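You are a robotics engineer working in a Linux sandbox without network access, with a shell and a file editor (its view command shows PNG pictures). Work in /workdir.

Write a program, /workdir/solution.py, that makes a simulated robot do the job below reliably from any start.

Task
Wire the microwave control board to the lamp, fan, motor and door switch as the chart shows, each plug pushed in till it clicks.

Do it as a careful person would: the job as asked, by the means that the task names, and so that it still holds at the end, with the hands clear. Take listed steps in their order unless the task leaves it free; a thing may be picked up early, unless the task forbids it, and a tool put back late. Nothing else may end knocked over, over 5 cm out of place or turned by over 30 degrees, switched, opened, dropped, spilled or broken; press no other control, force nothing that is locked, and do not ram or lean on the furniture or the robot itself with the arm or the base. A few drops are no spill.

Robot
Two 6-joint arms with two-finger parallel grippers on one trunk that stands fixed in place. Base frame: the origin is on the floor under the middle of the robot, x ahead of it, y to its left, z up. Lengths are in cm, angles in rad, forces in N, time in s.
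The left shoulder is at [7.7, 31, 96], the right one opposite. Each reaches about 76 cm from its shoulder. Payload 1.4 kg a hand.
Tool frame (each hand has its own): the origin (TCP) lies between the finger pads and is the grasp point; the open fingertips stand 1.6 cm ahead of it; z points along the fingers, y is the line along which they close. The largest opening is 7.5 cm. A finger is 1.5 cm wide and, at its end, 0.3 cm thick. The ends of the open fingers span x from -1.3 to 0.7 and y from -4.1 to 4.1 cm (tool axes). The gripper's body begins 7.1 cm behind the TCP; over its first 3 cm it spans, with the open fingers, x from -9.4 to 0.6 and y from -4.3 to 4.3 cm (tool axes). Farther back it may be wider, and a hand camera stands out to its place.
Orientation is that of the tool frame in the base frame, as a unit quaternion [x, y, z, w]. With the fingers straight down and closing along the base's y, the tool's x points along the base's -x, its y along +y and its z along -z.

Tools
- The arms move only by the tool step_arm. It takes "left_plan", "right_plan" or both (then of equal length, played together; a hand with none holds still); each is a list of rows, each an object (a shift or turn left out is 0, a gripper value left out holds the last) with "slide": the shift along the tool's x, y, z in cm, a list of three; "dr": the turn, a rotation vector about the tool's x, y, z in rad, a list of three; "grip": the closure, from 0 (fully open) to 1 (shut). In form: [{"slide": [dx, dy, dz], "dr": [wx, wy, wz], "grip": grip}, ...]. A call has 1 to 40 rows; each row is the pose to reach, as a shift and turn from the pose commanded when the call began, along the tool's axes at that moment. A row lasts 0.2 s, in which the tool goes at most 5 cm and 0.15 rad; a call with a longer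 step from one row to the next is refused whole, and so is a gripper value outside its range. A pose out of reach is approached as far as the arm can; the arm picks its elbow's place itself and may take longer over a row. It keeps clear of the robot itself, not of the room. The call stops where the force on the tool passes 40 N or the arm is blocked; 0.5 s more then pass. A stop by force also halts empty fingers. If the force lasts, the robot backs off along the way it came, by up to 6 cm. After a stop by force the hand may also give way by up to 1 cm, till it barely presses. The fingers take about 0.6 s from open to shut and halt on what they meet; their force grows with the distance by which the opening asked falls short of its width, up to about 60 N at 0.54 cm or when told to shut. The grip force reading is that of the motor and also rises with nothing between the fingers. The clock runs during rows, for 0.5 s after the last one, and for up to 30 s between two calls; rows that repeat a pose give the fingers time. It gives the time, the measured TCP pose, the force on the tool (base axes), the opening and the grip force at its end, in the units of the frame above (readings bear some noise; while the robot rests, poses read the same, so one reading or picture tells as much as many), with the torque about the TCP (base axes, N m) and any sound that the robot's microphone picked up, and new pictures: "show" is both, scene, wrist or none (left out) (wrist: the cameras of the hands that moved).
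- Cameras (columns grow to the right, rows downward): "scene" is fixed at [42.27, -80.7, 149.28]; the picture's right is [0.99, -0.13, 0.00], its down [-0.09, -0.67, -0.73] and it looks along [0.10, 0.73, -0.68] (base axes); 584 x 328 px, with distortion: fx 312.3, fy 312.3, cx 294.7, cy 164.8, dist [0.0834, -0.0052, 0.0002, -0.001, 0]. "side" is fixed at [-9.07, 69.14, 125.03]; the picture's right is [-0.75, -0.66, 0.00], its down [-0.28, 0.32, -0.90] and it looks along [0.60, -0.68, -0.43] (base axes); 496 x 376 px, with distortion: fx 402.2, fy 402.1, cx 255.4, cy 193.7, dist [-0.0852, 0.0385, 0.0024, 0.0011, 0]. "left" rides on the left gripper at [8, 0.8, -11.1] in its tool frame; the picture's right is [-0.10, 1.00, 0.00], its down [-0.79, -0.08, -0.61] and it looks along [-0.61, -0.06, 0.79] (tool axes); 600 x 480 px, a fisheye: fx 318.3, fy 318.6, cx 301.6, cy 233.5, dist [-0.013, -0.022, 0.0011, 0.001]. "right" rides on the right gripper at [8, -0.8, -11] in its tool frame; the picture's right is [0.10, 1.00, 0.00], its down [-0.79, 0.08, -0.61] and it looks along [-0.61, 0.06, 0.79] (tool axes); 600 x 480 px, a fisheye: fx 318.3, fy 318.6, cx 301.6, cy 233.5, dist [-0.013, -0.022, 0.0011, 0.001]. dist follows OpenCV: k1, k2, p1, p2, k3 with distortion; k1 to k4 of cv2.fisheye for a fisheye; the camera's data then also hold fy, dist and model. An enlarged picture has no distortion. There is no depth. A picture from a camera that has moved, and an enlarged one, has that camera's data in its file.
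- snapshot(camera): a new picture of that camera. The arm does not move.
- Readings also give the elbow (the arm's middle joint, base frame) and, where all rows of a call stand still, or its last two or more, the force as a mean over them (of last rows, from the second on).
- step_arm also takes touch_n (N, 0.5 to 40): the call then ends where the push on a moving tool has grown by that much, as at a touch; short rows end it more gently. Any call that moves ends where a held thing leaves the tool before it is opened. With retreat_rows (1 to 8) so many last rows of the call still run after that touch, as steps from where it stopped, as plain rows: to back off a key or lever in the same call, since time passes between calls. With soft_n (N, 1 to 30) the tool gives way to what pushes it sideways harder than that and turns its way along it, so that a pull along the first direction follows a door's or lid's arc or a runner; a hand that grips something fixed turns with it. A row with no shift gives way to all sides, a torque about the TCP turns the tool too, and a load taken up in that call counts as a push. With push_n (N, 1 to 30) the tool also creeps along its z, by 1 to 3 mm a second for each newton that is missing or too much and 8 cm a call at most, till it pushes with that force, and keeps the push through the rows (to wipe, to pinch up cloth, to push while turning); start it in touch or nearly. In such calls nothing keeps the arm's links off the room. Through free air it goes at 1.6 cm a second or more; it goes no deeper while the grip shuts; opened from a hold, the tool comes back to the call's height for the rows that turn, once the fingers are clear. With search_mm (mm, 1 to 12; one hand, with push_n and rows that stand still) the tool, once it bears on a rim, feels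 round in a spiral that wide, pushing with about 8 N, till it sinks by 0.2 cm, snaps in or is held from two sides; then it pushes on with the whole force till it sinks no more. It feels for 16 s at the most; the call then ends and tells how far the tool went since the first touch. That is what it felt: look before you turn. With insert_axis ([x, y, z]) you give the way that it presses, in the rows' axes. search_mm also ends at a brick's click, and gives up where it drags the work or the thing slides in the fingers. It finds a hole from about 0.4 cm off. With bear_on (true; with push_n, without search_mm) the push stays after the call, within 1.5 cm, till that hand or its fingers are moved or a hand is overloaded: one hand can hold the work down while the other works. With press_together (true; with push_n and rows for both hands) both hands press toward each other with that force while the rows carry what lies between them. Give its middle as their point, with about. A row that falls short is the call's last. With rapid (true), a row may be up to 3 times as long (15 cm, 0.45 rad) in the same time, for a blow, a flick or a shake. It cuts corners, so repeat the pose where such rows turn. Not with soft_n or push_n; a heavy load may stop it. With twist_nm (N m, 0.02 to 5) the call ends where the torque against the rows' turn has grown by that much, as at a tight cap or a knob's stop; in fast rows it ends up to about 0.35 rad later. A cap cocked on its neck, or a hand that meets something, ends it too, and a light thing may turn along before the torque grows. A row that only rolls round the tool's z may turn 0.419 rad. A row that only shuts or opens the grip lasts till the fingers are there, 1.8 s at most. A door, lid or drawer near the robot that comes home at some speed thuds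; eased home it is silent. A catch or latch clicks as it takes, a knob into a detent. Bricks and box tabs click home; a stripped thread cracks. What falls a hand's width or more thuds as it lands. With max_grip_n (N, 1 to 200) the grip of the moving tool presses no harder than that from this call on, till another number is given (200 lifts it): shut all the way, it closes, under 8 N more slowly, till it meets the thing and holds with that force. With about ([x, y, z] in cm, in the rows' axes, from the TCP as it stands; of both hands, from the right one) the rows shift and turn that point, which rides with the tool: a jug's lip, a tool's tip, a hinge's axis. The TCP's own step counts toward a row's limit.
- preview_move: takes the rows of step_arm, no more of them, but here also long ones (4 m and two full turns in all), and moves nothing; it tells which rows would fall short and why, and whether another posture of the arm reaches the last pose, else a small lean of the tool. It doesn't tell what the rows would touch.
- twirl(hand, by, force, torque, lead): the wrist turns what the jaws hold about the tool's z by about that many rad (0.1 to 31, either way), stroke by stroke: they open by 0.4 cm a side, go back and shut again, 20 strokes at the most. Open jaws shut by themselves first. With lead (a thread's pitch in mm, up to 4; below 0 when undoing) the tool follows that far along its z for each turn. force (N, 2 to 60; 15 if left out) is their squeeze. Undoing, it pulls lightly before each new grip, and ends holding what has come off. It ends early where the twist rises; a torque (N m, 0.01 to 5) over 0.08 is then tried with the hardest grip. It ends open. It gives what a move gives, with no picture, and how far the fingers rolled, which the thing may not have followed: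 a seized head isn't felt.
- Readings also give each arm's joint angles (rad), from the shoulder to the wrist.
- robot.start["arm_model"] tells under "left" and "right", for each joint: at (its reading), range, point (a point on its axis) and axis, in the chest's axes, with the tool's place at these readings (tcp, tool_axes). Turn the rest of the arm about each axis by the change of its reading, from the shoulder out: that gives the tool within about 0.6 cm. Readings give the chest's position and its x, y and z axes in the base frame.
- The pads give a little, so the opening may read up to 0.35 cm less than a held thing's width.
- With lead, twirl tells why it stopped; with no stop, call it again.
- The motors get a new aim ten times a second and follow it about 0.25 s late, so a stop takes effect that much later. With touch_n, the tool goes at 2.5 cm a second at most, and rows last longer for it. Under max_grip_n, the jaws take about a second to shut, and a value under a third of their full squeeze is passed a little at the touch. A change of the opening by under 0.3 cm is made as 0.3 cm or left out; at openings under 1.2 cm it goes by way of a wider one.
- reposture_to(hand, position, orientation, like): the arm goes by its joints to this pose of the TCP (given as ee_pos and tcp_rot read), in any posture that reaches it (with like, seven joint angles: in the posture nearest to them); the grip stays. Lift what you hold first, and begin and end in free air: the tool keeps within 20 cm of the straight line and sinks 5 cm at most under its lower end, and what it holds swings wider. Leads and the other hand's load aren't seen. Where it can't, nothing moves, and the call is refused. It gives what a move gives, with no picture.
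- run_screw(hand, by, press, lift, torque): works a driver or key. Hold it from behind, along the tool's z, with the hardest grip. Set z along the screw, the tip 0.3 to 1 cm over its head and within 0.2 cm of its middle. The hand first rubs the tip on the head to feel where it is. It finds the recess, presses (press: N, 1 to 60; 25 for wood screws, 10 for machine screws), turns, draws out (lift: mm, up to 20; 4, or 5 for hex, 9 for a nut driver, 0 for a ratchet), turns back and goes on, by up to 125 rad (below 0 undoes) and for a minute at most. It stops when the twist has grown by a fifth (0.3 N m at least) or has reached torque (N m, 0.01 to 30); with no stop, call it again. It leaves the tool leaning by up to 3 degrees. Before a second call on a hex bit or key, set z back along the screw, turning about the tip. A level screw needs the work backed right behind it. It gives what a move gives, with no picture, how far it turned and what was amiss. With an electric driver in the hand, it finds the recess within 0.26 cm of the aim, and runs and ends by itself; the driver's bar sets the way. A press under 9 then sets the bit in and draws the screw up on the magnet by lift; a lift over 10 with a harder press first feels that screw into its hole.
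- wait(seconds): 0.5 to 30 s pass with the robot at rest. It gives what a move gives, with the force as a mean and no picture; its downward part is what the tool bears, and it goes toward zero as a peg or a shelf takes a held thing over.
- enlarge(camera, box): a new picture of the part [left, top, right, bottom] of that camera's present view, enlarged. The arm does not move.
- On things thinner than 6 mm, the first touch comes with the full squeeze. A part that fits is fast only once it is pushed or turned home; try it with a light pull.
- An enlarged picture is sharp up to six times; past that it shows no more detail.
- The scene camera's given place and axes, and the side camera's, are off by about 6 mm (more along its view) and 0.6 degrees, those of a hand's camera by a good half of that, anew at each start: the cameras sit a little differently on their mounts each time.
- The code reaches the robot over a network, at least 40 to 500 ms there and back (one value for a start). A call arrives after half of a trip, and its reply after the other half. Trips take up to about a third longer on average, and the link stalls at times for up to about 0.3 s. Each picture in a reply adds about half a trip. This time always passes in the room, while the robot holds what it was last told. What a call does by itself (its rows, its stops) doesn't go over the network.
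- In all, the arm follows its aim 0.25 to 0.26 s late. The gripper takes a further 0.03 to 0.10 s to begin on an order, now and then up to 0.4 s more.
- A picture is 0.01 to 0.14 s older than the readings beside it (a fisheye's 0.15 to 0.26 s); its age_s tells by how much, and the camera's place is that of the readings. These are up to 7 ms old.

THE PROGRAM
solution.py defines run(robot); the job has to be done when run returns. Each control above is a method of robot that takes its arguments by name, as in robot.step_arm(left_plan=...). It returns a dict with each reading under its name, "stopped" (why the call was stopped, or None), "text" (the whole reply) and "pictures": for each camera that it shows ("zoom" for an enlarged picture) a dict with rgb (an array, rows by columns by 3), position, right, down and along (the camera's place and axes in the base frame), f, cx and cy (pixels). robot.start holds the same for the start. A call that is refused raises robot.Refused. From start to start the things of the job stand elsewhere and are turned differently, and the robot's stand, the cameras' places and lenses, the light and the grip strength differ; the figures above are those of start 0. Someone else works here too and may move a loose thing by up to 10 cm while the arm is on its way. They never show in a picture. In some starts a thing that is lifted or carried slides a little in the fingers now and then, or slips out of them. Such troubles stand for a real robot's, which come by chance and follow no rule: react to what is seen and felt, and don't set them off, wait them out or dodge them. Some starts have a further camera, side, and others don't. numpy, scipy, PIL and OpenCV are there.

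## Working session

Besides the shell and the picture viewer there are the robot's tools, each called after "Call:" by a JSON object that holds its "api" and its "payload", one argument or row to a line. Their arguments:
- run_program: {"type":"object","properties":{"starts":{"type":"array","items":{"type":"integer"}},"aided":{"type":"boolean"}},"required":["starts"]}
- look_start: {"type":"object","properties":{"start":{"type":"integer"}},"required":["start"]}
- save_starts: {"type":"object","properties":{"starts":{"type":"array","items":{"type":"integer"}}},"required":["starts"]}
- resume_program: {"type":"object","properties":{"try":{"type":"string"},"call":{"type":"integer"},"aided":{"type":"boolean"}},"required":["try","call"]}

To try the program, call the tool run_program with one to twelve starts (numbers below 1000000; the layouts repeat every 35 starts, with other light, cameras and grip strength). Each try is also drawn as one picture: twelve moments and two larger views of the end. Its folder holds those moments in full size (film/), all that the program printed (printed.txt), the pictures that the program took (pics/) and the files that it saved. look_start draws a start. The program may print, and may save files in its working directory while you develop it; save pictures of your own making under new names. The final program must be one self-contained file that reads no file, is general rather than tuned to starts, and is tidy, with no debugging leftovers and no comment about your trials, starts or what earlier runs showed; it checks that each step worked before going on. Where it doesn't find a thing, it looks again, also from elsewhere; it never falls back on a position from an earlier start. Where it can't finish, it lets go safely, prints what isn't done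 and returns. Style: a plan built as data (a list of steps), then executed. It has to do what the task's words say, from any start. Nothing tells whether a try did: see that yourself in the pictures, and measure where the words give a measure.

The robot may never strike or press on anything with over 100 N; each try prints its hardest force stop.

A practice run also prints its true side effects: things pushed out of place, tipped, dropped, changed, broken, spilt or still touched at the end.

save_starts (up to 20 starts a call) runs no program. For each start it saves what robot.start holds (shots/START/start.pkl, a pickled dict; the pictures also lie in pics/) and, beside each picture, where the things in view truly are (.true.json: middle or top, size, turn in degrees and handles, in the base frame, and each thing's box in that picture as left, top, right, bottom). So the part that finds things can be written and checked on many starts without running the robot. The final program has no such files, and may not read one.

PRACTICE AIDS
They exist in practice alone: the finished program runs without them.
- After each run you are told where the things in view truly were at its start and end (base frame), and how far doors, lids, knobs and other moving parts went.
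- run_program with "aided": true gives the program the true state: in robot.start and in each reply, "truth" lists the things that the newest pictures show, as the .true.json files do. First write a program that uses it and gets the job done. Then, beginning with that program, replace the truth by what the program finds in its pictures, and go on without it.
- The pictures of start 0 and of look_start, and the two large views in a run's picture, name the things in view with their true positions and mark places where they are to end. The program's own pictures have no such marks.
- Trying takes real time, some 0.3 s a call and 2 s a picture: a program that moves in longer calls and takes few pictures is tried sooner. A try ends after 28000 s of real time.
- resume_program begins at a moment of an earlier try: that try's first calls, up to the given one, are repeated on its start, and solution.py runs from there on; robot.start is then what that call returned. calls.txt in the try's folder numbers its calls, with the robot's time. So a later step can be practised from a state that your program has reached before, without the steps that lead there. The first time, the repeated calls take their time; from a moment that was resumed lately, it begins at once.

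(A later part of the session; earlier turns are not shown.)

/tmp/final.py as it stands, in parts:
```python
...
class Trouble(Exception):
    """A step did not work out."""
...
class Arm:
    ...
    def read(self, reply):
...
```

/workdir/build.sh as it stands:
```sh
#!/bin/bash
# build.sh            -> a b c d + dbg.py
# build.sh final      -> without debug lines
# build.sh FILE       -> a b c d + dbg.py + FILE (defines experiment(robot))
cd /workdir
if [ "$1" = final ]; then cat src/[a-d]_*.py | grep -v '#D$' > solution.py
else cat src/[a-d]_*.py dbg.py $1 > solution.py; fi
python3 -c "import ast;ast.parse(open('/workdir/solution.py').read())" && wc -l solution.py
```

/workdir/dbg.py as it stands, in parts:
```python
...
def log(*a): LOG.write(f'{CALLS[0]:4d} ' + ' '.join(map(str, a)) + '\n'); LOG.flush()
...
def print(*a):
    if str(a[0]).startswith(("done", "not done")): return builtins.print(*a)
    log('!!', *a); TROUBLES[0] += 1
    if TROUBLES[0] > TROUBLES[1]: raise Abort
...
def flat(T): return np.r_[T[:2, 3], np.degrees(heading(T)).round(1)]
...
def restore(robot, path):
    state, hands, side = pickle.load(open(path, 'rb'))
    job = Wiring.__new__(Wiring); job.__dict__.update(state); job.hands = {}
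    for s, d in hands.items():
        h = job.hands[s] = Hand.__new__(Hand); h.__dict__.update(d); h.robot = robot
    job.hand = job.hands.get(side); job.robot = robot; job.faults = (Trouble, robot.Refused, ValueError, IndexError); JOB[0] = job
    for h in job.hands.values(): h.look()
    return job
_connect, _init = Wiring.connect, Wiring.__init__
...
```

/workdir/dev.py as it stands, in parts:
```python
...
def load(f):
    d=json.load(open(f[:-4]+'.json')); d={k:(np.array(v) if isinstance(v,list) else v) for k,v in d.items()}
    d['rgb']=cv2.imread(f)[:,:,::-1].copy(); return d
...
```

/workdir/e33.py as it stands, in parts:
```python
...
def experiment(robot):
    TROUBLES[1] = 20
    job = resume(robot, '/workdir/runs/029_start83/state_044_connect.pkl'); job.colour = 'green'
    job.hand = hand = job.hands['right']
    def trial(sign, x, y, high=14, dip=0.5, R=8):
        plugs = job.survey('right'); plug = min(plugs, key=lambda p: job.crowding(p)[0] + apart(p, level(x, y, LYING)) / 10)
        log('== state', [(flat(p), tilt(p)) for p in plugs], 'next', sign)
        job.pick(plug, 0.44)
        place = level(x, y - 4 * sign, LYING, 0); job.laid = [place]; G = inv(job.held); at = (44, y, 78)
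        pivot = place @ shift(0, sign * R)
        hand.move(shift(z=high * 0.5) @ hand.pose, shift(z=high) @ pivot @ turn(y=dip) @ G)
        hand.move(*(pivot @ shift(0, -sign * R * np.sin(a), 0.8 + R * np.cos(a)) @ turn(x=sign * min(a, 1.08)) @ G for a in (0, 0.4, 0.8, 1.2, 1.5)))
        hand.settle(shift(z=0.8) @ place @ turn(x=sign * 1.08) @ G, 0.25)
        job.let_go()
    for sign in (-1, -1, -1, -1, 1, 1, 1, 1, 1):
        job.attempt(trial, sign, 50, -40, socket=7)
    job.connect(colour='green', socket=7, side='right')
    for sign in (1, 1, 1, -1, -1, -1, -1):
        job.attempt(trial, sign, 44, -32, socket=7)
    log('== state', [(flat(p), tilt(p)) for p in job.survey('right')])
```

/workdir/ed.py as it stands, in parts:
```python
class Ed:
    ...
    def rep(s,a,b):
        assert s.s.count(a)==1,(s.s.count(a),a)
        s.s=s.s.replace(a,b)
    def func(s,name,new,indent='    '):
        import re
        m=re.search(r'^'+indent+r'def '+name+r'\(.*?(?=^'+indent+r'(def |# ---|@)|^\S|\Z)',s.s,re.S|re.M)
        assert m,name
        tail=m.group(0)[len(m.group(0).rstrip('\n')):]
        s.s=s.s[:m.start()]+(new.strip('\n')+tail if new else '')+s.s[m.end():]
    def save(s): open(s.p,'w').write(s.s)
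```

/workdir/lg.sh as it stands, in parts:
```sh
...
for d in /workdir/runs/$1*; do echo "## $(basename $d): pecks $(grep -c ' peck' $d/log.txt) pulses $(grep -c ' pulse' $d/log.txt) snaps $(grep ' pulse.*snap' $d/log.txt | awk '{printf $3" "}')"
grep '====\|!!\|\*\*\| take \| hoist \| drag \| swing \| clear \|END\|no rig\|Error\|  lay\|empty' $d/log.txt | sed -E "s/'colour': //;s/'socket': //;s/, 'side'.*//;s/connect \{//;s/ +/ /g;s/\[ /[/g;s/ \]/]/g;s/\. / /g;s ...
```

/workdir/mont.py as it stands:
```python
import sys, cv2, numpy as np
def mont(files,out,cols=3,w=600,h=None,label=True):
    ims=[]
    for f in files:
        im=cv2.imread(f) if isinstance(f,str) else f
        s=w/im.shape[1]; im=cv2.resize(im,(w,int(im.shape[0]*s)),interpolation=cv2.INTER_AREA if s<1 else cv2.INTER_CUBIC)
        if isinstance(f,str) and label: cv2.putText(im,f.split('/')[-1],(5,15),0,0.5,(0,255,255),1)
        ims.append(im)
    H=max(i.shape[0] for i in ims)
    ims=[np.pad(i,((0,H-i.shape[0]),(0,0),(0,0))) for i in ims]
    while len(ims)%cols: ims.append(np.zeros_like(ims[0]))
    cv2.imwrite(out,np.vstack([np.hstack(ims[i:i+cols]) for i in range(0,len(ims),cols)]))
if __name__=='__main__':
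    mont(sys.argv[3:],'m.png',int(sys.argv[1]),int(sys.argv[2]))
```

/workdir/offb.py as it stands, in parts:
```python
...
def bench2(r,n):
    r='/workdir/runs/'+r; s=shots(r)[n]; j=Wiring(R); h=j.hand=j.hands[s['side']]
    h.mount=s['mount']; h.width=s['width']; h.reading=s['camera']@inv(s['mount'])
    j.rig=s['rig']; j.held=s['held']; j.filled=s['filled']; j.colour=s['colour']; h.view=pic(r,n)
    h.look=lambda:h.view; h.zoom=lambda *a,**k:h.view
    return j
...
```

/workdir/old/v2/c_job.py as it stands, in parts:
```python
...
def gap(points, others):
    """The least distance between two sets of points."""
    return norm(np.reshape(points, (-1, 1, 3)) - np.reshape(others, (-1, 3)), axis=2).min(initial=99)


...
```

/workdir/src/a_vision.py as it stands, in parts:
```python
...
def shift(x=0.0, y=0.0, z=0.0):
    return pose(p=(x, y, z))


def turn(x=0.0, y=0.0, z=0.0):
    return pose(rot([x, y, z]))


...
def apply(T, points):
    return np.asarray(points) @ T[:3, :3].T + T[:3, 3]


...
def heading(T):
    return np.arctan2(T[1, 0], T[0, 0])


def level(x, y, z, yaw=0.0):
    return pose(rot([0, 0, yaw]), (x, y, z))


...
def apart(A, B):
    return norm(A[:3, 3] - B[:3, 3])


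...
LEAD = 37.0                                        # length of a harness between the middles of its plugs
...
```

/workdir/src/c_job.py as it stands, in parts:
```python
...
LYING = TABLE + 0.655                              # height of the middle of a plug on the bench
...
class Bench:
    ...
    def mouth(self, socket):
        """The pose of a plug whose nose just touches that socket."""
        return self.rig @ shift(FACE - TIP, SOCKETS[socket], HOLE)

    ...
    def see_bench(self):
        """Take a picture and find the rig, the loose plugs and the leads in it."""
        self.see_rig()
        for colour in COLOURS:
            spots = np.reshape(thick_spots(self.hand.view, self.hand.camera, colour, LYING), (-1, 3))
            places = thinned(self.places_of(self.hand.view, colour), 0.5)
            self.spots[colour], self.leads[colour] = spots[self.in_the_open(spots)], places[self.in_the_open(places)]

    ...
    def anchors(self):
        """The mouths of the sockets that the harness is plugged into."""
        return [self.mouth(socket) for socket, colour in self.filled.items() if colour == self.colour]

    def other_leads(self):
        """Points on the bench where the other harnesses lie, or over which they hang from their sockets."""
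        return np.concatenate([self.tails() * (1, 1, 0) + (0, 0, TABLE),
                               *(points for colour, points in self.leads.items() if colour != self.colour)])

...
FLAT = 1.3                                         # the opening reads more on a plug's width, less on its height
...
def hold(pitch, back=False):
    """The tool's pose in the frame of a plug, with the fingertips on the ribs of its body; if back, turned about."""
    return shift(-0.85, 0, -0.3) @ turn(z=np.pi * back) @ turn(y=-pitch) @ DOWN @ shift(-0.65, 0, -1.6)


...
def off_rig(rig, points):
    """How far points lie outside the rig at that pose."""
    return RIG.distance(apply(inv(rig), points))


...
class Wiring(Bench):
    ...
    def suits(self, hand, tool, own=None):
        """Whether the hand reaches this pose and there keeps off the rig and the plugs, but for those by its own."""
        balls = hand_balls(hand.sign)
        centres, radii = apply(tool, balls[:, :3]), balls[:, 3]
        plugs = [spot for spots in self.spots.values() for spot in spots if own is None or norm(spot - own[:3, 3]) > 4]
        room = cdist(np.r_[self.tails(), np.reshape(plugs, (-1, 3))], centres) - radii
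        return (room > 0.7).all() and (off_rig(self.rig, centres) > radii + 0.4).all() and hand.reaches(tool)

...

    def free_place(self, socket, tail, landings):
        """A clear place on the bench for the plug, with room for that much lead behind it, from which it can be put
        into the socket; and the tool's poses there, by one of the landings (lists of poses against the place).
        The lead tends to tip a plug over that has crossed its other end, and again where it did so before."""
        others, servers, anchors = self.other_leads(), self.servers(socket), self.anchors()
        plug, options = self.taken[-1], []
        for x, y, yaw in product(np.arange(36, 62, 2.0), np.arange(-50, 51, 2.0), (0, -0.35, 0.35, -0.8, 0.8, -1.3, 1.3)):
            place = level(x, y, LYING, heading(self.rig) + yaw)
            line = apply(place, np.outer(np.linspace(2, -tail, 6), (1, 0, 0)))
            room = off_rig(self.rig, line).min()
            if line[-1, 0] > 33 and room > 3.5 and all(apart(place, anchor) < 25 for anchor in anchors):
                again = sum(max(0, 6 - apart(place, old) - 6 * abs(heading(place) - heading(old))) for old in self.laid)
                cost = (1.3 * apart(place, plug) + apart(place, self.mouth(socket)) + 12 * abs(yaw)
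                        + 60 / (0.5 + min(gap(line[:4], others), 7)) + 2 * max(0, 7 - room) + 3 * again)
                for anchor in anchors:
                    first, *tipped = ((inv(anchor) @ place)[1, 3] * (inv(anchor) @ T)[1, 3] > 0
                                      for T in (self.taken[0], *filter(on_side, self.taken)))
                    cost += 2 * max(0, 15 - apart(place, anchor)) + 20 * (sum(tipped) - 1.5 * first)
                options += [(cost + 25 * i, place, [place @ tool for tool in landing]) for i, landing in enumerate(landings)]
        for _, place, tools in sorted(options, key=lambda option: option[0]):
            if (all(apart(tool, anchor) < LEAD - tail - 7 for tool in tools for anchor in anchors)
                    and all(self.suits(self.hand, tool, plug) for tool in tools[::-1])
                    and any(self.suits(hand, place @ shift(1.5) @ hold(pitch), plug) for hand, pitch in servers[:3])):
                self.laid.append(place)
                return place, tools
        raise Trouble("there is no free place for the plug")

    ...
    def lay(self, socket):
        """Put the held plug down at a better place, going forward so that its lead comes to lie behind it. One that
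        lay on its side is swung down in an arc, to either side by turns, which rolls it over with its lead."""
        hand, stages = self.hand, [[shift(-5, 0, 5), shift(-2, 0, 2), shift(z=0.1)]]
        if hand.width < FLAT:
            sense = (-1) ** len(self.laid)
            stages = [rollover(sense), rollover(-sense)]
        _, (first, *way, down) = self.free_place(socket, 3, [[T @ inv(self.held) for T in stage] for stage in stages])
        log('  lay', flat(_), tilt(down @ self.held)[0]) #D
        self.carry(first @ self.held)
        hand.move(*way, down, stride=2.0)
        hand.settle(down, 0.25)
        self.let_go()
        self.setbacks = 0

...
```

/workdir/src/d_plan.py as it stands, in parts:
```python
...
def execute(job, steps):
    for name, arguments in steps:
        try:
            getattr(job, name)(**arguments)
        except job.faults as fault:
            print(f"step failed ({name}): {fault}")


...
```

```bash
cd /workdir; ls runs | sed 's/_start.*//' | uniq -c | tail -14; cat t21.py
```

```text
      1 027
      1 028
     12 029
      1 030
      1 031
      1 032
      6 033
      8 034
     12 035
     12 036
     12 037
     11 038
     12 039
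      1 040
import glob,re,numpy as np,sys,pickle,cv2
SOCK=(20.5, 13.0, 5.7, 1.9, -1.9, -5.7, -13.0, -20.5); PART={3:0,4:1,2:6,5:7}
num=lambda s:[float(x) for x in re.findall(r'-?\d+\.?\d*',s)]
rows=[]
for d in sorted(glob.glob('runs/0[2-9]*_start*')):
    if int(d[5:8])<int(sys.argv[1]): continue
    try: L=open(d+'/log.txt').read().splitlines()
    except: continue
    rig=None;sock=None;hand={};spots=[];lay=None;n=0
    for l in L:
        if '   rig [' in l: rig=num(l.split('rig')[1].split(']')[0])
        if '==== connect' in l:
            m=re.search(r"'socket': (\d)",l)
            if not m: continue
            sock=int(m.group(1)); lay=None; spots=[]; n=0
        if '   spot [' in l: spots.append(num(l.split('spot')[1].split(']')[0]))
        m=re.search(r'(\d+)  take (\w+) (\w+) \[(.*?)\] \[(.*?)\]',l)
        if m and sock is not None:
            p,t=num(m.group(4)),num(m.group(5))
            if sock not in PART:
                o=[s for s in spots if np.hypot(s[0]-p[0],s[1]-p[1])>1.8]
                a=np.radians(p[2]); hand[sock]=int(np.sign((np.array(o[0][:2])-p[:2])@[-np.sin(a),np.cos(a)])) if o else 0
            else:
                def rel(p):
                    a=np.radians(rig[2]); k=PART[sock]; v=np.array(p[:2])-rig[:2]
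                    return np.round([v@[np.cos(a),np.sin(a)]+6.6,v@[-np.sin(a),np.cos(a)]-SOCK[k],p[2]-rig[2]]).astype(int).tolist()
                rows.append(dict(run=d[5:8]+':'+d.split('start')[1],call=int(m.group(1)),sock=sock,h=hand.get(PART[sock],0),n=n,at=rel(p),tilt=t,lay=lay and rel(lay[0]),roll=lay and lay[1]))
            n+=1; spots=[]; lay=None
        m=re.search(r'(\d+)   lay \[(.*?)\] (\S+)',l)
        if m: lay=(num(m.group(2)),float(m.group(3)))
pickle.dump(rows,open('second.pkl','wb'))
S=16; ims=[]
for sel in (lambda r:r['n']==0, lambda r:r['n']>0):
    im=np.full((46*S,56*S,3),255,np.uint8); P=lambda x,y:(int((28-y)*S),int((26-x)*S))
    for g in range(-20,21,10): cv2.line(im,P(-20,g),P(26,g),(220,220,220)); cv2.line(im,P(g,-28),P(g,28),(220,220,220))
    cv2.arrowedLine(im,P(-2,0),P(2,0),(0,0,0),3)
    for r in rows:
        if not sel(r) or not r['h']: continue
        x,y,a=r['at']; y*=r['h']; a=np.radians(a*r['h']); x+=np.random.rand()*.6-.3; y+=np.random.rand()*.6-.3
        ro,sl=abs(r['tilt'][0]),abs(r['tilt'][1])
        col=(0,0,255) if ro>50 else (0,160,255) if ro>15 or sl>12 else (0,160,0)
        cv2.arrowedLine(im,P(x-np.cos(a),y-np.sin(a)),P(x+np.cos(a),y+np.sin(a)),col,2,cv2.LINE_AA,tipLength=.3)
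    ims.append(im)
cv2.imwrite('m.png',np.hstack(ims))
f=[r for r in rows if r['n']==0]; print(len(f),'side',sum(abs(r['tilt'][0])>50 for r in f),'unknown hand',sum(r['h']==0 for r in f))
```

```bash
cd /workdir && for d in runs/03[6-9]_*; do n=${d##*start}; if grep -q '  lay' $d/log.txt; then echo "## $d layout $((n%35)) rig $(grep -m1 '  rig' $d/log.txt | cut -c10-32)"; grep '====\|  lay\| take \|!!' $d/log.txt | sed -E "s/'colour': //;s/'socket': //;s/, 'side'.*//;s/connect \{//;s/ +/ /g;s/\[ /[/g;s/ \]/]/g;s/\. / /g;s/\.\]/]/g;s/'//g; s/(take [a-zN]+ [a-zA-Z]+) \[([-0-9]+)[.0-9]* ([-0-9]+)[.0-9]* ([-0-9]+)[.0-9]*\] \[([-0-9]+)[.0-9]* ([-0-9]+)[.0-9]*\].*/\1(\2,\3,\4;\5,\6)/;s/take //;s/^ ?[0-9]+ //;s/(\.[0-9]+)//g" | cut -c1-60 | awk '/====/{if(l~/lay/)print l; l=$0; next}{l=l" |"$0}END{if(l~/lay/)print l}' | cut -c1-420; fi; done
```

```text
## runs/036_start146 layout 6 rig g [53.94 -3.15  3.  ] 0
==== green, 7 |move right(62,-31,-29;90,2) |lay [44 -26 2] 62 |insert right(48,-29,-11;-0,3) |!! green harness: the plug isnt where it was |insert right(49,-29,-11;-0,4) |!! green harness: the hand doesnt get down to the plug |move right(48,-29,-12;0,3) |!! green harness: the plug isnt where it was |insert right(49,-28,-12;1,2)
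==== green, 5 |drag None(43,-23,-25;90,21) |!! green harness: the lead is out of reach |drag None(42,-23,-25;89,20) |!! green harness: the lead isnt where it was |drag None(42,-23,-26;89,20) |lift right(39,-24,-15;89,3) |lay [36 -26 2] 62 |!! green harness: the right arm stopped in row 5 (right hand |move right(38,-21,22;85,1) |lay [36 -30 22] -62 |insert right(34,-29,54;1,0)
## runs/036_start153 layout 13 rig g [52.58  8.26 -8.1 ] 0
==== red, 2 |move right(48,-29,-44;-0,0) |lay [36 -18 -9] 0 |insert left(35,-18,-10;-0,3)
## runs/036_start154 layout 14 rig g [55.29  2.03  5.8 ] 0
==== green, 5 |insert right(58,-29,8;-1,0) |!! green harness: the plug has slid in the fingers |lay [58 -30 6] 0 |insert right(56,-30,-15;-1,-10)
==== blue, 4 |insert left(45,40,60;0,-1) |!! blue harness: the plug has slid in the fingers |lay [46 38 7] 0 |insert left(46,37,51;-0,-1)
## runs/036_start156 layout 16 rig g [53.52 -8.9  13.4 ] 0
==== blue, 4 |lift left(46,29,56;0,-1) |lay [36 18 12] 0 |insert right(36,17,17;1,2)
## runs/036_start163 layout 23 rig g [53.92 -1.84 -0.1 ] 0
==== yellow, 3 |move left(51,27,-20;-89,9) |lay [48 34 -3] 62 |lift left(49,31,33;-89,16) |lay [44 30 -3] -62 |insert left(46,31,20;28,30)
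## runs/036_start164 layout 24 rig g [50.49  2.77 -0.4 ] 0
==== yellow, 3 |insert left(48,38,-17;-1,2) |!! yellow harness: the hand doesnt get down to the plug |lift left(48,38,-16;-1,4) |lay [52 34 0] 0 |insert left(51,33,-3;0,1)
## runs/036_start167 layout 27 rig g [53.87 -7.34 10.  ] 0
==== blue, 1 |insert left(50,31,3;1,1) |!! blue harness: the plug has slid in the fingers |lay [50 30 9] 0 |insert left(46,30,-19;-0,0)
==== blue, 4 |move left(47,26,57;-89,-13) |lay [36 18 10] 62 |move left(35,19,32;-89,-9) |lay [36 12 -10] -62 |move left(35,12,7;87,3) |lay [36 -4 -35] 62 |insert right(36,-3,-52;-11,30)
## runs/037_start179 layout 4 rig g [53.73 -2.2  16.1 ] 0
==== blue, 4 |insert left(47,32,43;0,0) |!! blue harness: the plug has slid in the fingers |lay [36 22 33] 0 |insert left(36,22,50;-0,25) |!! yellow harness: the left arm stopped in row 4 (left hand)
==== yellow, 3 |insert left(42,42,52;1,0) |!! yellow harness: the plug has slid in the fingers |lay [44 38 12] 0 |insert left(44,37,46;1,0)
## runs/037_start180 layout 5 rig g [59.46  8.62 -1.2 ] 0
==== red, 2 |move right(50,-32,-60;-0,-0) |lay [40 -12 -0] 0 |move right(39,-12,-2;15,3) |lay [36 -12 -21] 0 |insert left(35,-12,-22;20,5) |!! red harness: the plug isnt where it was |insert left(37,-12,-24;15,-4)
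## runs/037_start190 layout 15 rig g [56.32  6.43 -2.4 ] 0
==== green, 5 |insert right(45,-30,29;-0,-0) |!! green harness: the hand doesnt get down to the plug |lift right(46,-30,26;1,-0) |!! green harness: the fingers didnt close on the plug |insert right(48,-31,20;-2,-1) |!! green harness: the hand doesnt get down to the plug |lift right(48,-31,20;-3,-0) |lay [50 -28 -2] 0 |insert right(50,-27,-2;-1,0)
==== red, 6 |lift right(43,-23,-52;-90,8) |lay [44 -24 -2] 62 |lift right(42,-25,-62;90,0) |lay [40 -24 18] -62 |insert right(45,-22,-67;1,17)
==== red, 2 |move right(39,-24,19;89,1) |lay [38 -18 -22] 62 |move right(39,-20,-128;-0,25) |lay [36 -18 -76] 0 |move right(36,-18,-109;-1,14) |lay [36 -14 -48] 0 |insert left(35,-14,-78;-2,20)
## runs/037_start192 layout 17 rig g [52.44  8.26 -6.3 ] 0
==== red, 2 |move right(46,-33,-59;-1,1) |lay [36 -18 -6] 0 |insert left(35,-18,-7;0,2)
## runs/038_start193 layout 18 rig g [52.62  3.68 -4.7 ] 0
==== red, 6 |insert right(52,-25,3;-1,2) |!! red harness: the plug has slid in the fingers |lay [52 -26 -6] 0 |insert right(50,-29,11;1,1)
## runs/038_start195 layout 20 rig g [52.8   7.46 -7.5 ] 0
==== red, 2 |move right(45,-30,-55;-1,-2) |lay [36 -16 -7] 0 |insert left(36,-16,-7;0,1)
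## runs/038_start196 layout 21 rig g [58.11  6.14 -9.3 ] 0
==== red, 2 |move right(47,-29,-64;1,-1) |lay [36 -18 -9] 0 |move right(35,-18,-12;30,2) |lay [36 -14 -29] 0 |insert left(35,-14,-21;25,1)
## runs/038_start197 layout 22 rig g [53.24 -5.39 -2.3 ] 0
==== yellow, 3 |move left(66,25,17;-89,4) |lay [48 30 -18] 62 |move left(49,31,-53;85,24) |lay [50 32 1] -62 |move left(51,30,-33;78,25) |lay [36 12 1] 62 |move left(37,11,-76;89,0) |lay [36 10 22] -62 |move left(37,6,-17;89,4) |lay [36 6 -18] 62 |move left(37,5,-39;-74,2) |lay [36 24 2] -62 |insert left(37,23,4;15,25)
## runs/038_start203 layout 28 rig g [57.07 13.12  5.4 ] 0
==== green, 7 |move right(47,-17,-37;66,-1) |lay [48 -18 6] 0 |insert right(47,-17,-6;-0,0)
==== green, 5 |move right(45,-21,-37;59,-3) |lay [46 -20 6] 0 |insert right(46,-19,-4;-0,-0)
==== red, 2 |move right(44,-21,-79;0,-3) |lay [40 -12 6] 0 |insert left(40,-12,-14;13,1)
## runs/038_start205 layout 30 rig g [ 55.16   1.2  -11.8 
==== red, 2 |move right(41,-34,-102;-2,-1) |lay [36 -20 -31] 0 |move right(36,-20,-40;0,22) |lay [36 -20 -57] 0 |insert left(35,-19,-61;-1,2)
## runs/039_start216 layout 6 rig g [53.98 -3.17  2.9 ] 0
==== green, 5 |move right(59,-29,14;-89,1) |lay [56 -34 2] 62 |move right(56,-33,-2;-75,2) |lay [38 -12 3] -62 |move right(37,-11,50;-82,-12) |lay [36 -16 2] 62 |insert right(35,-15,30;3,38)
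## runs/039_start223 layout 13 rig g [52.49  8.27 -7.8 ] 0
==== red, 2 |move right(48,-29,-45;-0,0) |lay [36 -20 -9] 0 |insert left(35,-20,-12;-1,3)
## runs/039_start225 layout 15 rig g [56.22  6.42 -2.4 ] 0
==== red, 2 |move right(42,-25,-51;-1,-2) |lay [38 -18 -22] 0 |move right(38,-17,-7;10,2) |lay [36 -16 -2] 0 |move right(35,-16,11;48,2) |lay [36 -18 -48] 0 |move right(35,-18,-12;29,2) |lay [36 -12 17] 0 |move right(34,-12,34;50,2) |lay [36 -10 -2] 62 |move right(34,-10,33;-88,4) |lay [36 2 43] -62 |move right(36,1,91;-87,7) |lay [38 -16 -77] 62 |move right(42,-15,-78;79,-0) |lay [36 4 -77] 62 |move right(38,6,25;39
==== blue, 1 |insert left(61,36,13;0,1) |!! setback (advance): the plug has slid in the fingers |lay [60 36 -7] 0 |insert left(59,35,-1;0,1)
==== red, 2 |insert left(35,8,35;-0,0) |!! setback (advance): the plug is not well between the finge |lay [36 8 -3] 0 |lift left(35,7,-18;2,5) |lay [36 6 -27] 0 |lift left(31,6,-25;83,1) |lay [36 6 41] 0 |insert left(34,5,-8;-6,5)
## runs/039_start226 layout 16 rig g [53.54 -8.88 13.4 ] 0
==== blue, 4 |lift left(47,29,53;0,-0) |lay [36 18 12] 0 |insert right(35,18,21;1,1)
## runs/039_start232 layout 22 rig g [53.17 -5.4  -2.4 ] 0
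==== yellow, 3 |move left(66,25,16;-89,4) |lay [44 30 1] 62 |move left(46,31,121;-8,28) |!! setback (advance): the plug isnt where it was |move left(48,28,126;-48,-1) |!! setback (advance): the hand doesnt get down to the plug |move left(47,29,135;-0,-1) |!! setback (advance): there is no free place for the plug |drag None(48,29,123;1,1) |insert left(50,27,11;17,43) |!! setback (advance): the plug isnt where it was |
## runs/039_start233 layout 23 rig g [53.87 -1.86 -0.1 ] 0
==== yellow, 3 |move left(51,28,-16;-89,13) |lay [48 34 -3] 62 |lift left(48,31,16;-89,16) |lay [44 30 -3] -62 |insert left(46,32,25;20,31) |!! setback (advance): the plug has slid in the fingers |lay [48 30 -22] 0 |insert left(47,29,-21;47,1)
## runs/039_start235 layout 25 rig g [54.12  3.1   7.4 ] 0
==== yellow, 3 |move left(46,28,40;1,-0) |lay [48 34 10] 0 |insert left(48,34,30;0,-0)
## runs/039_start237 layout 27 rig g [53.88 -7.31 10.2 ] 0
==== blue, 4 |move left(46,29,59;-0,-1) |lay [36 20 30] 0 |insert right(36,20,34;0,1)
```

```bash
cd /workdir && cat ed.py && mkdir -p old/v7 && cp src/*.py old/v7/ && for d in 039_start216 039_start233 039_start232 039_start225 036_start167 036_start146 036_start163 037_start190 038_start197 038_start196 037_start180; do echo $d $(grep -B30 -m1 -n 'zzzz' runs/$d/log.txt) $(ls runs/$d | grep state_ | tr '\n' ' ' | sed 's/state_//g;s/_connect.pkl//g'); grep '====' runs/$d/log.txt | head -8 | sed -E "s/.*'colour': '([a-z]+)', 'socket': ([0-9]).*/\1\2/" | tr '\n' ' '; echo; done
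```

```text
class Ed:
    def __init__(s,p): s.p=p; s.s=open(p).read()
    def rep(s,a,b):
        assert s.s.count(a)==1,(s.s.count(a),a)
        s.s=s.s.replace(a,b)
    def func(s,name,new,indent='    '):
        import re
        m=re.search(r'^'+indent+r'def '+name+r'\(.*?(?=^'+indent+r'(def |# ---|@)|^\S|\Z)',s.s,re.S|re.M)
        assert m,name
        tail=m.group(0)[len(m.group(0).rstrip('\n')):]
        s.s=s.s[:m.start()]+(new.strip('\n')+tail if new else '')+s.s[m.end():]
    def save(s): open(s.p,'w').write(s.s)
039_start216 099 142 220 262 312 358 466 509 568 571 574 577 580 583 587 590
yellow0 yellow3 blue1 blue4 green7 green5 red6 red2 
039_start233 033 074 144 191 330 371 435 499 541 544 547 550 553 556 560 563
blue1 blue4 yellow0 yellow3 green7 green5 red6 red2 
039_start232 036 088
yellow0 yellow3 
039_start225 096 140 199 249 604 651 695 775 812 815 818
green7 green5 red6 red2 yellow0 yellow3 blue1 blue4 
036_start167 063 136 259 303 343 384 434 480 528 531 534 537 540 543 546 550
blue1 blue4 yellow0 yellow3 green7 green5 red6 red2 
036_start146 075 117 199 239 289 427 553 593 631 634 637 640 643 646 650 653
yellow0 yellow3 blue1 blue4 green7 green5 red6 red2 
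036_start163 033 070 133 182 276 319 393 434 498 501 504 507 510 513 517 520
blue1 blue4 yellow0 yellow3 green7 green5 red6 red2 
037_start190 096 139 321 413 547 586 648 691 733 736 739 742 745 748 752 755
green7 green5 red6 red2 yellow0 yellow3 blue1 blue4 
038_start197 048 086 129 181 406 449 507 546 591 594 597 600 603 606 610 614
blue1 blue4 yellow0 yellow3 red6 red2 green7 green5 
038_start196 033 080 116 154 296 339 401 446 505 508 511 514 517 520 524 527
green7 green5 red6 red2 yellow0 yellow3 blue1 blue4 
037_start180 018 065 136 177 304 341 396 431 470 473 476 479 482 485 489 492
green7 green5 red6 red2 yellow0 yellow3 blue1 blue4 
```

```bash
cd /workdir && sed -n '1,/==== connect.*socket.: 3/p' runs/039_start232/log.txt | grep -v 'nose\|pulse\|peck' | cut -c1-150 | tail -32; echo; sed -n '/==== connect.*socket.: 0/,/==== connect.*socket.: 3/p' runs/039_start233/log.txt | grep 'spot\|take\|crowd' | cut -c1-150; echo;  sed -n '/==== connect.*socket.: 7/,/==== connect.*socket.: 5/p' runs/039_start216/log.txt | grep 'spot\|take\|crowd' | cut -c1-150
```

```text
   7   rig [54.03 -6.61 -2.6 ] 0.62 0.62 [1.75 2.45] -0.36
   8   entangled {'green': 0, 'red': 0} {'green': 5.282032607918978, 'red': 2.002952765007392}
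   8   clear [ 54. -56. -55.] [ 40.  -56.  -56.2] 39 0.0
   8   hoist red [ 59.63 -44.2  -50.3 ] [ -0.  -25.2  -0. ] 10
  11   lead 3.5 [ 59.75 -44.1  -50.3 ]
  14   lead 1.2 [ 59.72 -44.13 -50.3 ]
  19   pinched -1.1 0.0 [-0.39  0.5   0.  ] [-0.07  0.49  6.5 ]
  21   landed 0.0 [0.02 0.59 0.03] [ 3.2  -0.26 -0.54]
  26   rig [53.88 -6.26 -2.2 ] 0.61 0.61 [1.69 2.37] -0.37
  26   found {'green': ('right', 75.25377917247457), 'red': ('right', 32.40022062290301)} False
  30 left mount [  8.13   0.79 -11.12] [  8.27   1.05 -10.88]
  32   rig [53.26 -6.55  0.9 ] 0.75 0.75 [3.09 3.78] -0.33
  34   rig [54.86 -5.51  1.2 ] 0.63 0.63 [2.65 3.24] 0.14
  34   found {'green': ('right', 75.25377917247457), 'red': ('right', 32.40022062290301), 'yellow': ('left', 27.80214392879062), 'blue': ('left', 27.9
  36   rig [54.86 -5.43  1.2 ] 0.63 0.63 [2.37 3.43] 0.0
  36   remote yellow 32.7 False True
  36 ==== connect {'colour': 'yellow', 'socket': 0, 'side': 'left'} 65 cpu 6 20:05:42
  38   rig [54.5  -5.88  1.  ] 0.64 0.64 [2.4  3.55] -0.14
  39   spot [65.36 25.83 74.66] 0.99 [65.57 26.17 74.83 -0.1   0.9  22.9 ]
  40   spot [63.34 30.25 74.66] 0.98 [63.58 30.6  74.9  -0.1   1.1  22.9 ]
  40  take insert left [63.84 30.57 23.  ] [0. 1.] (0.44, False)
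  48   down 4 [63.64 30.19 23.5 ] [-1.  1.] miss [-0.2  -0.28 -2.95 -0.   -0.2   0.4 ] 1.0 4
  50   down 1.2 [63.46 30.14 23.4 ] [-0.  1.] miss [-0.03  0.03 -1.56 -0.   -0.1   0.3 ] 0.99 0
  55   down 0 [63.46 30.16 23.5 ] [-0.  1.] miss [-0.07  0.01  0.16 -0.    0.4  -0.  ] 1.0 3
  56   gripped 1.4
  58   held [-0.07 -0.02  0.12 -0.    0.4  -0.  ] 1.4 0.99/0.97
  60   rig [53.32 -6.39  0.9 ] 0.86 0.86 [3.02 3.78] -0.5
  63   rig [53.36 -6.24  0.8 ] 0.87 0.87 [3.21 3.75] -0.35
  68   rig [53.43 -6.21  0.8 ] 0.88 0.88 [3.3  3.72] -0.48
  87   rig [53.4 -6.4  1. ] 0.76 0.76 [3.04 3.81] -0.36
  88   socket 0 0.83 0.02 painted 1.0 merit 0.78 0.79 
  88 ==== connect {'colour': 'yellow', 'socket': 3, 'side': 'left'} 124 cpu 8 20:07:07

 147   spot [52.69 29.02 74.66] 0.97 [ 52.39  28.63  75.33  62.8  -57.1  -68.3 ]
 148   spot [51.92 52.26 74.66] 0.93 [52.05 51.82 75.4   1.1   9.1   1.3 ]
 148  take insert left [52.54 52.26  1.4 ] [1. 9.] (0.44, False)

 315   spot [ 59.35 -32.73  74.66] 0.96 [ 59.54 -33.12  74.83   1.8    3.3  -51.1 ]
 316   spot [ 62.83 -31.03  74.66] 0.99 [ 62.73 -30.93  75.06  30.8   -1.1   -7.8 ]
 316  take insert right [ 59.7  -33.11 -51.1 ] [0. 4.] (0.44, False)
```

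```bash
cd /workdir && cat > edit13.py <<'EOF'
from ed import Ed
e = Ed('src/c_job.py')
e.func('free_place', '''
    def strain(self, place):
        """How unfit a place is for the plug. It is best pointed at the rig. With its other end in, it lies flat where
        the lead makes a wide bow: well out on the side where it is now, and turned away from that end."""
        for anchor in self.anchors():
            (x, y, _), side = (inv(anchor) @ place)[:3, 3], np.sign((inv(anchor) @ self.taken[-1])[1, 3])
            return (12 * abs(heading(inv(anchor) @ place) - 0.7 * side) + 2.5 * max(0, 17 - side * y) + max(0, -7 - x)
                    + 999 * (apart(place, anchor) > 25))
        return 12 * abs(heading(inv(self.rig) @ place))

    def free_place(self, socket, tail, landings):
        """A clear and new place on the bench for the plug, with room for that much lead behind it, from which it can
        be put into the socket, if possible also after it has swung a little; and the tool's poses there, by one of
        the landings (lists of poses against the place)."""
        others, servers, plug, options = self.other_leads(), self.servers(socket), self.taken[-1], []
        for x, y, yaw in product(np.arange(36, 62, 2.0), np.arange(-50, 51, 2.0), (0, -0.35, 0.35, -0.8, 0.8, -1.3, 1.3)):
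            place = level(x, y, LYING, heading(self.rig) + yaw)
            line = apply(place, np.outer(np.linspace(2, -tail, 6), (1, 0, 0)))
            room, strain = off_rig(self.rig, line).min(), self.strain(place)
            if line[-1, 0] > 33 and room > 3.5 and strain < 999:
                again = sum(max(0, 6 - apart(place, old) - 6 * abs(heading(place) - heading(old))) for old in self.laid)
                cost = (1.3 * apart(place, plug) + apart(place, self.mouth(socket)) + strain
                        + 60 / (0.5 + min(gap(line[:4], others), 7)) + 2 * max(0, 7 - room) + 3 * again)
                options += [(cost + 25 * i + 15 * (not swing), place, swing, [place @ tool for tool in landing])
                            for i, landing in enumerate(landings) for swing in (0.3, 0)]
        for _, place, swing, tools in sorted(options, key=lambda option: option[0]):
            if (all(apart(tool, anchor) < LEAD - tail - 7 for tool in tools for anchor in self.anchors())
                    and all(self.suits(self.hand, tool, plug) for tool in tools[::-1])
                    and any(all(self.suits(hand, place @ shift(1.5) @ turn(z=yaw) @ hold(pitch), plug) for yaw in {-swing, swing})
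                            for hand, pitch in servers[:3])):
                self.laid.append(place)
                log('  place', flat(place), swing, round(_, 1), [flat(inv(a) @ place) for a in self.anchors()]) #D
                return place, tools
        raise Trouble("there is no free place for the plug")
''')
e.rep('''        """Put the held plug down at a better place, going forward so that its lead comes to lie behind it. One that
        lay on its side is swung down in an arc, to either side by turns, which rolls it over with its lead."""''',
'''        """Put the held plug down at a better place, going forward so that its lead comes to lie behind it. One that
        lay on its side is swung down in an arc, to either side by turns, which rolls it over with its lead. A lead
        whose other end is in mostly does that by itself."""''')
e.rep('''        if hand.width < FLAT:
            sense''', '''        if hand.width < FLAT and (len(self.laid) % 3 or not self.anchors()):
            sense''')
e.save()
EOF
python3 edit13.py && python3 names.py; cat offb.py | head -40
cat > exp2.py <<'EOF'
import json
def experiment(robot):
    V = json.load(open('/workdir/variant.json'))
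    t = robot.start['time_s']; key = min(V, key=lambda k: abs(V[k][0] - t)) if len(V) > 1 else list(V)[0]
    _, colour, socket, side = V[key]
    job = restore(robot, key); MAXCALLS[0] = 260
    execute(job, [('connect', dict(colour=colour, socket=socket, side=side))])
EOF
```

```text
unused local ball in block
unused local middle in block
unused local half in block
unused local T in misses
unused local image in best_pose
unused local roll in find_plug
unused local slope in find_plug
unused local x in find_rig
unused local y in find_rig
unused local grip in play
unused local origin in play
unused local robot in __init__
unused local view in uppermost
unused local tail in tails
unused local finger in hand_balls
unused local own in suits
unused local hands in servers
unused local wanted in pinch_for
unused local swing in clear_way
unused local cost in clear_way
unused local across in clear_way
unused local tilt in clear_way
attrs undefined set()
long lines [] lines 1676
exec(open('reach.py').read().split("if __name__")[0])
import time
from mont import mont
def bench2(r,n):
    r='/workdir/runs/'+r; s=shots(r)[n]; j=Wiring(R); h=j.hand=j.hands[s['side']]
    h.mount=s['mount']; h.width=s['width']; h.reading=s['camera']@inv(s['mount'])
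    j.rig=s['rig']; j.held=s['held']; j.filled=s['filled']; j.colour=s['colour']; h.view=pic(r,n)
    h.look=lambda:h.view; h.zoom=lambda *a,**k:h.view
    return j
def mark(j,im,P,c,rad=1):
    for u in j.hand.view.project(apply(inv(j.hand.camera),np.reshape(P,(-1,3)))): cv2.circle(im,tuple(np.round(u*2).astype(int)),rad,c,-1)
```

```bash
cd /workdir && ./build.sh && cat reach.py | head -30 && cat > t23.py <<'EOF'
exec(open('offb.py').read())
import re,builtins
num=lambda s:[float(x) for x in re.findall(r'-?\d+\.?\d*',s)]
for run,call in (('039_start216',358),('039_start233',191),('039_start232',88),('039_start225',249),('036_start167',136),('038_start196',154),('037_start180',177),('038_start203',None),('038_start205',None),('036_start153',None),('036_start156',None),('039_start237',None)):
    L=open(f'runs/{run}/log.txt').read().splitlines()
    if call is None:
        k=[i for i,l in enumerate(L) if re.search(r"socket': [2345]",l) and any('take move' in m or 'take lift' in m for m in L[i:i+7])][-1]
    else: k=[i for i,l in enumerate(L) if '====' in l and int(l.split()[0])==call][0]
    call=int(L[k].split()[0]); socket=int(re.search(r"socket': (\d)",L[k]).group(1)); colour=re.search(r"colour': '(\w+)",L[k]).group(1)
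    t=[l for l in L[k:] if ' take ' in l][0]; n=[int(l.split()[0]) for l in L[k:] if '  rig [' in l][0]
    j=bench2(run,n); j.colour=colour
    st,hands,_=pickle.load(open(f'runs/{run}/state_{call:03d}_connect.pkl','rb'))
    for s,d in hands.items():
        if s!=j.hand.side: j.hands[s].tilt,j.hands[s].rise=d['tilt'],d['rise']
    j.see_bench(); p=num(t.split('[')[1]); plug=level(p[0],p[1],LYING,np.radians(p[2]))
    j.taken,j.laid=[plug],[]; held=inv(hold(0.44)); t0=time.time()
    place,_=j.free_place(socket,3,[[T@inv(held) for T in (shift(-5,0,5),shift(-2,0,2),shift(z=.1))]])
    A=j.anchors()[0]
    builtins.print(run,colour,socket,'from',flat(plug).round(),flat(inv(A)@plug).round(),'to',flat(place).round(),'rel',flat(inv(A)@place).round(),round(time.time()-t0,2))
EOF
python3 t23.py
```

```text
1795 solution.py
exec(open('off.py').read())
class R: start=pickle.load(open('shots/0/start.pkl','rb')); Refused=RuntimeError
A=Arm(R,'left')
if __name__=='__main__':
    for p in [OVERVIEW,PARK,*RIG_LOOKOUTS,*LOOKOUTS,(34,14,85,0,0),(34,24,85,0,0),(34,6,85,0,0),(46,2,93,0,.15),(46,50,93,0,.15),(30,2,93,0,.15),(30,50,93,0,.15)]:
        q,m=A.solve(facing(*p)); print(p,q,round(m,2))
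039_start216 green 5 from [ 59. -29.  14.] [11. -6. 12.] to [ 60. -36. -43.] rel [ 11. -13. -46.] 0.36
039_start233 yellow 3 from [ 52.  29. -17.] [  3.  11. -14.] to [52. 34. 43.] rel [ 3. 17. 46.] 0.35
039_start232 yellow 3 from [66. 25. 17.] [20. 10. 16.] to [60. 28. 21.] rel [13. 13. 20.] 0.38
039_start225 red 2 from [ 42. -25. -51.] [ -3. -20. -49.] to [ 38. -18. -48.] rel [ -8. -13. -46.] 2.59
036_start167 blue 4 from [47. 26. 58.] [ 6. 22. 48.] to [36. 20. 56.] rel [-6. 18. 46.] 0.86
038_start196 red 2 from [ 48. -29. -65.] [  3. -24. -56.] to [ 38. -20. -55.] rel [ -8. -16. -46.] 2.24
037_start180 red 2 from [ 50. -33. -61.] [ -3. -28. -60.] to [ 40. -16. -47.] rel [-13. -11. -46.] 6.93
038_start203 red 2 from [ 44. -21. -79.] [-10. -20. -86.] to [ 40. -16. -40.] rel [-13. -14. -46.] 2.48
038_start205 red 2 from [  41.  -35. -102.] [  1. -26. -90.] to [ 36. -20. -58.] rel [ -7. -13. -46.] 4.03
036_start153 red 2 from [ 49. -29. -44.] [  8. -24. -35.] to [ 38. -22. -55.] rel [ -4. -18. -46.] 1.59
036_start156 blue 4 from [47. 30. 56.] [10. 26. 43.] to [38. 20. 59.] rel [-1. 19. 46.] 0.4
039_start237 blue 4 from [46. 30. 59.] [ 6. 26. 49.] to [36. 20. 56.] rel [-6. 18. 46.] 0.94
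```

```bash
cd /workdir && python3 - <<'EOF'
from ed import Ed
e = Ed('src/c_job.py')
e.rep("+ max(0, -7 - x)\n", "+ 1.5 * abs(x + 4)\n")
e.save()
EOF
./build.sh && python3 t23.py && ./build.sh exp2.py && echo '{"/workdir/runs/039_start233/state_191_connect.pkl":[0,"yellow",3,"left"]}' > variant.json
```

```text
1795 solution.py
039_start216 green 5 from [ 59. -29.  14.] [11. -6. 12.] to [ 46. -46. -43.] rel [ -4. -22. -46.] 0.38
039_start233 yellow 3 from [ 52.  29. -17.] [  3.  11. -14.] to [46. 34. 43.] rel [-3. 17. 46.] 0.37
039_start232 yellow 3 from [66. 25. 17.] [20. 10. 16.] to [44. 28. 47.] rel [-3. 13. 46.] 0.35
039_start225 red 2 from [ 42. -25. -51.] [ -3. -20. -49.] to [ 38. -18. -48.] rel [ -8. -13. -46.] 2.32
036_start167 blue 4 from [47. 26. 58.] [ 6. 22. 48.] to [38. 20. 56.] rel [-4. 17. 46.] 0.43
038_start196 red 2 from [ 48. -29. -65.] [  3. -24. -56.] to [ 38. -20. -55.] rel [ -8. -16. -46.] 1.89
037_start180 red 2 from [ 50. -33. -61.] [ -3. -28. -60.] to [ 40. -16. -47.] rel [-13. -11. -46.] 7.01
038_start203 red 2 from [ 44. -21. -79.] [-10. -20. -86.] to [ 42. -14. -40.] rel [-11. -12. -46.] 2.97
038_start205 red 2 from [  41.  -35. -102.] [  1. -26. -90.] to [ 36. -20. -58.] rel [ -7. -13. -46.] 3.03
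036_start153 red 2 from [ 49. -29. -44.] [  8. -24. -35.] to [ 38. -22. -55.] rel [ -4. -18. -46.] 0.35
036_start156 blue 4 from [47. 30. 56.] [10. 26. 43.] to [36. 20. 59.] rel [-3. 19. 46.] 0.36
039_start237 blue 4 from [46. 30. 59.] [ 6. 26. 49.] to [38. 20. 56.] rel [-4. 17. 46.] 0.56
1802 solution.py
```

Call:
{"api": "resume_program", "payload": {
  "try": "039_start233",
  "call": 191
}}

```text
start 233: the program ran to its end; ended at 664 s after 200 calls; force stops 0; side effects: none; picture: runs/041_start233/film.png
truly, at the start (base frame, cm): yellow harness lead middle [55.4, 17.5, 76.9]; yellow harness plug middle [64.7, 20.4, 74.6], turned -95.0 degrees; yellow harness plug middle [64.3, 15.6, 74.6], turned -95.0 degrees; blue harness lead middle [56.5, 30.0, 74.2]; blue harness plug middle [65.5, 35.9, 74.6], turned -69.0 degrees; blue harness plug middle [67.1, 31.4, 74.6], turned -69.0 degrees; red harness lead middle [56.6, -44.3, 74.2]; red harness plug middle [67.3, -42.8, 74.6], turned -95.0 degrees; red harness plug middle [66.8, -47.6, 74.6], turned -95.0 degrees; green harness lead middle [51.3, -37.1, 74.2]; green harness plug middle [59.7, -30.3, 74.6], turned -64.0 degrees; green harness plug middle [61.8, -34.6, 74.6], turned -64.0 degrees
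truly, at the end (base frame, cm): yellow harness lead middle [44.2, 6.4, 77.3]; yellow harness plug middle [48.5, 17.4, 77.6], turned -90.0 degrees; yellow harness plug middle [47.8, -1.1, 77.6], turned -93.0 degrees; blue harness lead middle [39.4, 3.0, 76.0]; blue harness plug middle [47.6, -4.9, 77.6], turned -94.0 degrees; blue harness plug middle [48.2, 9.9, 77.6], turned -91.0 degrees; red harness lead middle [56.6, -44.3, 74.2]; red harness plug middle [67.3, -42.8, 74.6], turned -95.0 degrees; red harness plug middle [66.8, -47.6, 74.6], turned -95.0 degrees; green harness lead middle [51.3, -37.1, 74.2]; green harness plug middle [59.7, -30.3, 74.6], turned -64.0 degrees; green harness plug middle [61.8, -34.6, 74.6], turned -64.0 degrees; test rig middle [54.3, -3.3, 77.6], turned -92.0 degrees; wiring chart middle [76.5, -11.5, 87.3], turned -89.0 degrees
in 4 calls 200 troubles 0
```

```bash
cd /workdir && grep 'take\|place\|lay\|!!\|\*\*\|gripped\|held \[.*\] 1' runs/041_start233/log.txt | grep -v nose | cut -c1-130; ls runs/041_start233/pics | tr '\n' ' ' | sed 's/\.png//g;s/[0-9]*_[a-z]*\.json //g' | cut -c1-900
```

```text
   5  take move left [ 51.62  28.58 -16.9 ] [-89.  13.] (0.44, False)
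  18   gripped 1.19
  18   place [46.  34.  42.5] 0.3 57.4 [array([-3.08, 16.48, 45.8 ])]
  18   lay [46.  34.  42.5] 0.0
  29  take move left [46.41 33.98 37.2 ] [73. -0.] (0.44, False)
  57   gripped 1.19
  57   place [44.  36.  16.7] 0.3 57.2 [array([-5.31, 18.43, 20.1 ])]
  57   lay [44.  36.  16.7] -62.0
  67  take move left [45.12 35.63 44.9 ] [69. -3.] (0.44, False)
  84   gripped 1.19
  84   place [ 46.   34.  -23.6] 0.3 60.7 [array([ -3.05,  16.75, -20.1 ])]
  84   lay [ 46.   34.  -23.6] 62.0
  91 **  step_arm None heard: thud
  93  take lift left [45.15 30.14 39.5 ] [90. 48.] (0.44, False)
 111   gripped 1.22
 111   place [46.  30.  16.9] 0.3 57.6 [array([-2.88, 12.53, 20.1 ])]
 111   lay [46.  30.  16.9] 0.0
 122  take lift left [46.86 28.94  4.4 ] [-75.   4.] (0.44, False)
 130   gripped 1.19
 130   place [40.  32.  -3.2] 0.3 74.6 [array([-8.89, 14.24, -0.  ])]
 130   lay [40.  32.  -3.2] 62.0
 140  take insert left [39.88 32.42  9.4 ] [-44.  11.] (0.44, False)
 168   gripped 1.39
 170   held [ 0.05 -0.05 -0.25 -3.    2.8  -0.6 ] 1.39 0.42/0.92
226_zoom 227_left 228_right 230_left 231_zoom 234_zoom 240_zoom 244_zoom 256_left 257_zoom 261_zoom 264_zoom 271_zoom 279_zoom 286_zoom 297_left 298_zoom 304_zoom 308_zoom 315_zoom 325_left 326_zoom 332_zoom 335_zoom 341_zoom 344_zoom 356_left 357_zoom 360_zoom 363_zoom 365_zoom 376_left 377_zoom 380_zoom 383_zoom 390_zoom 397_zoom 405_zoom 408_zoom 410_left 411_zoom 413_left 414_zoom 421_left 422_zoom 430_zoom 432_zoom 438_left 439_zoom 
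```

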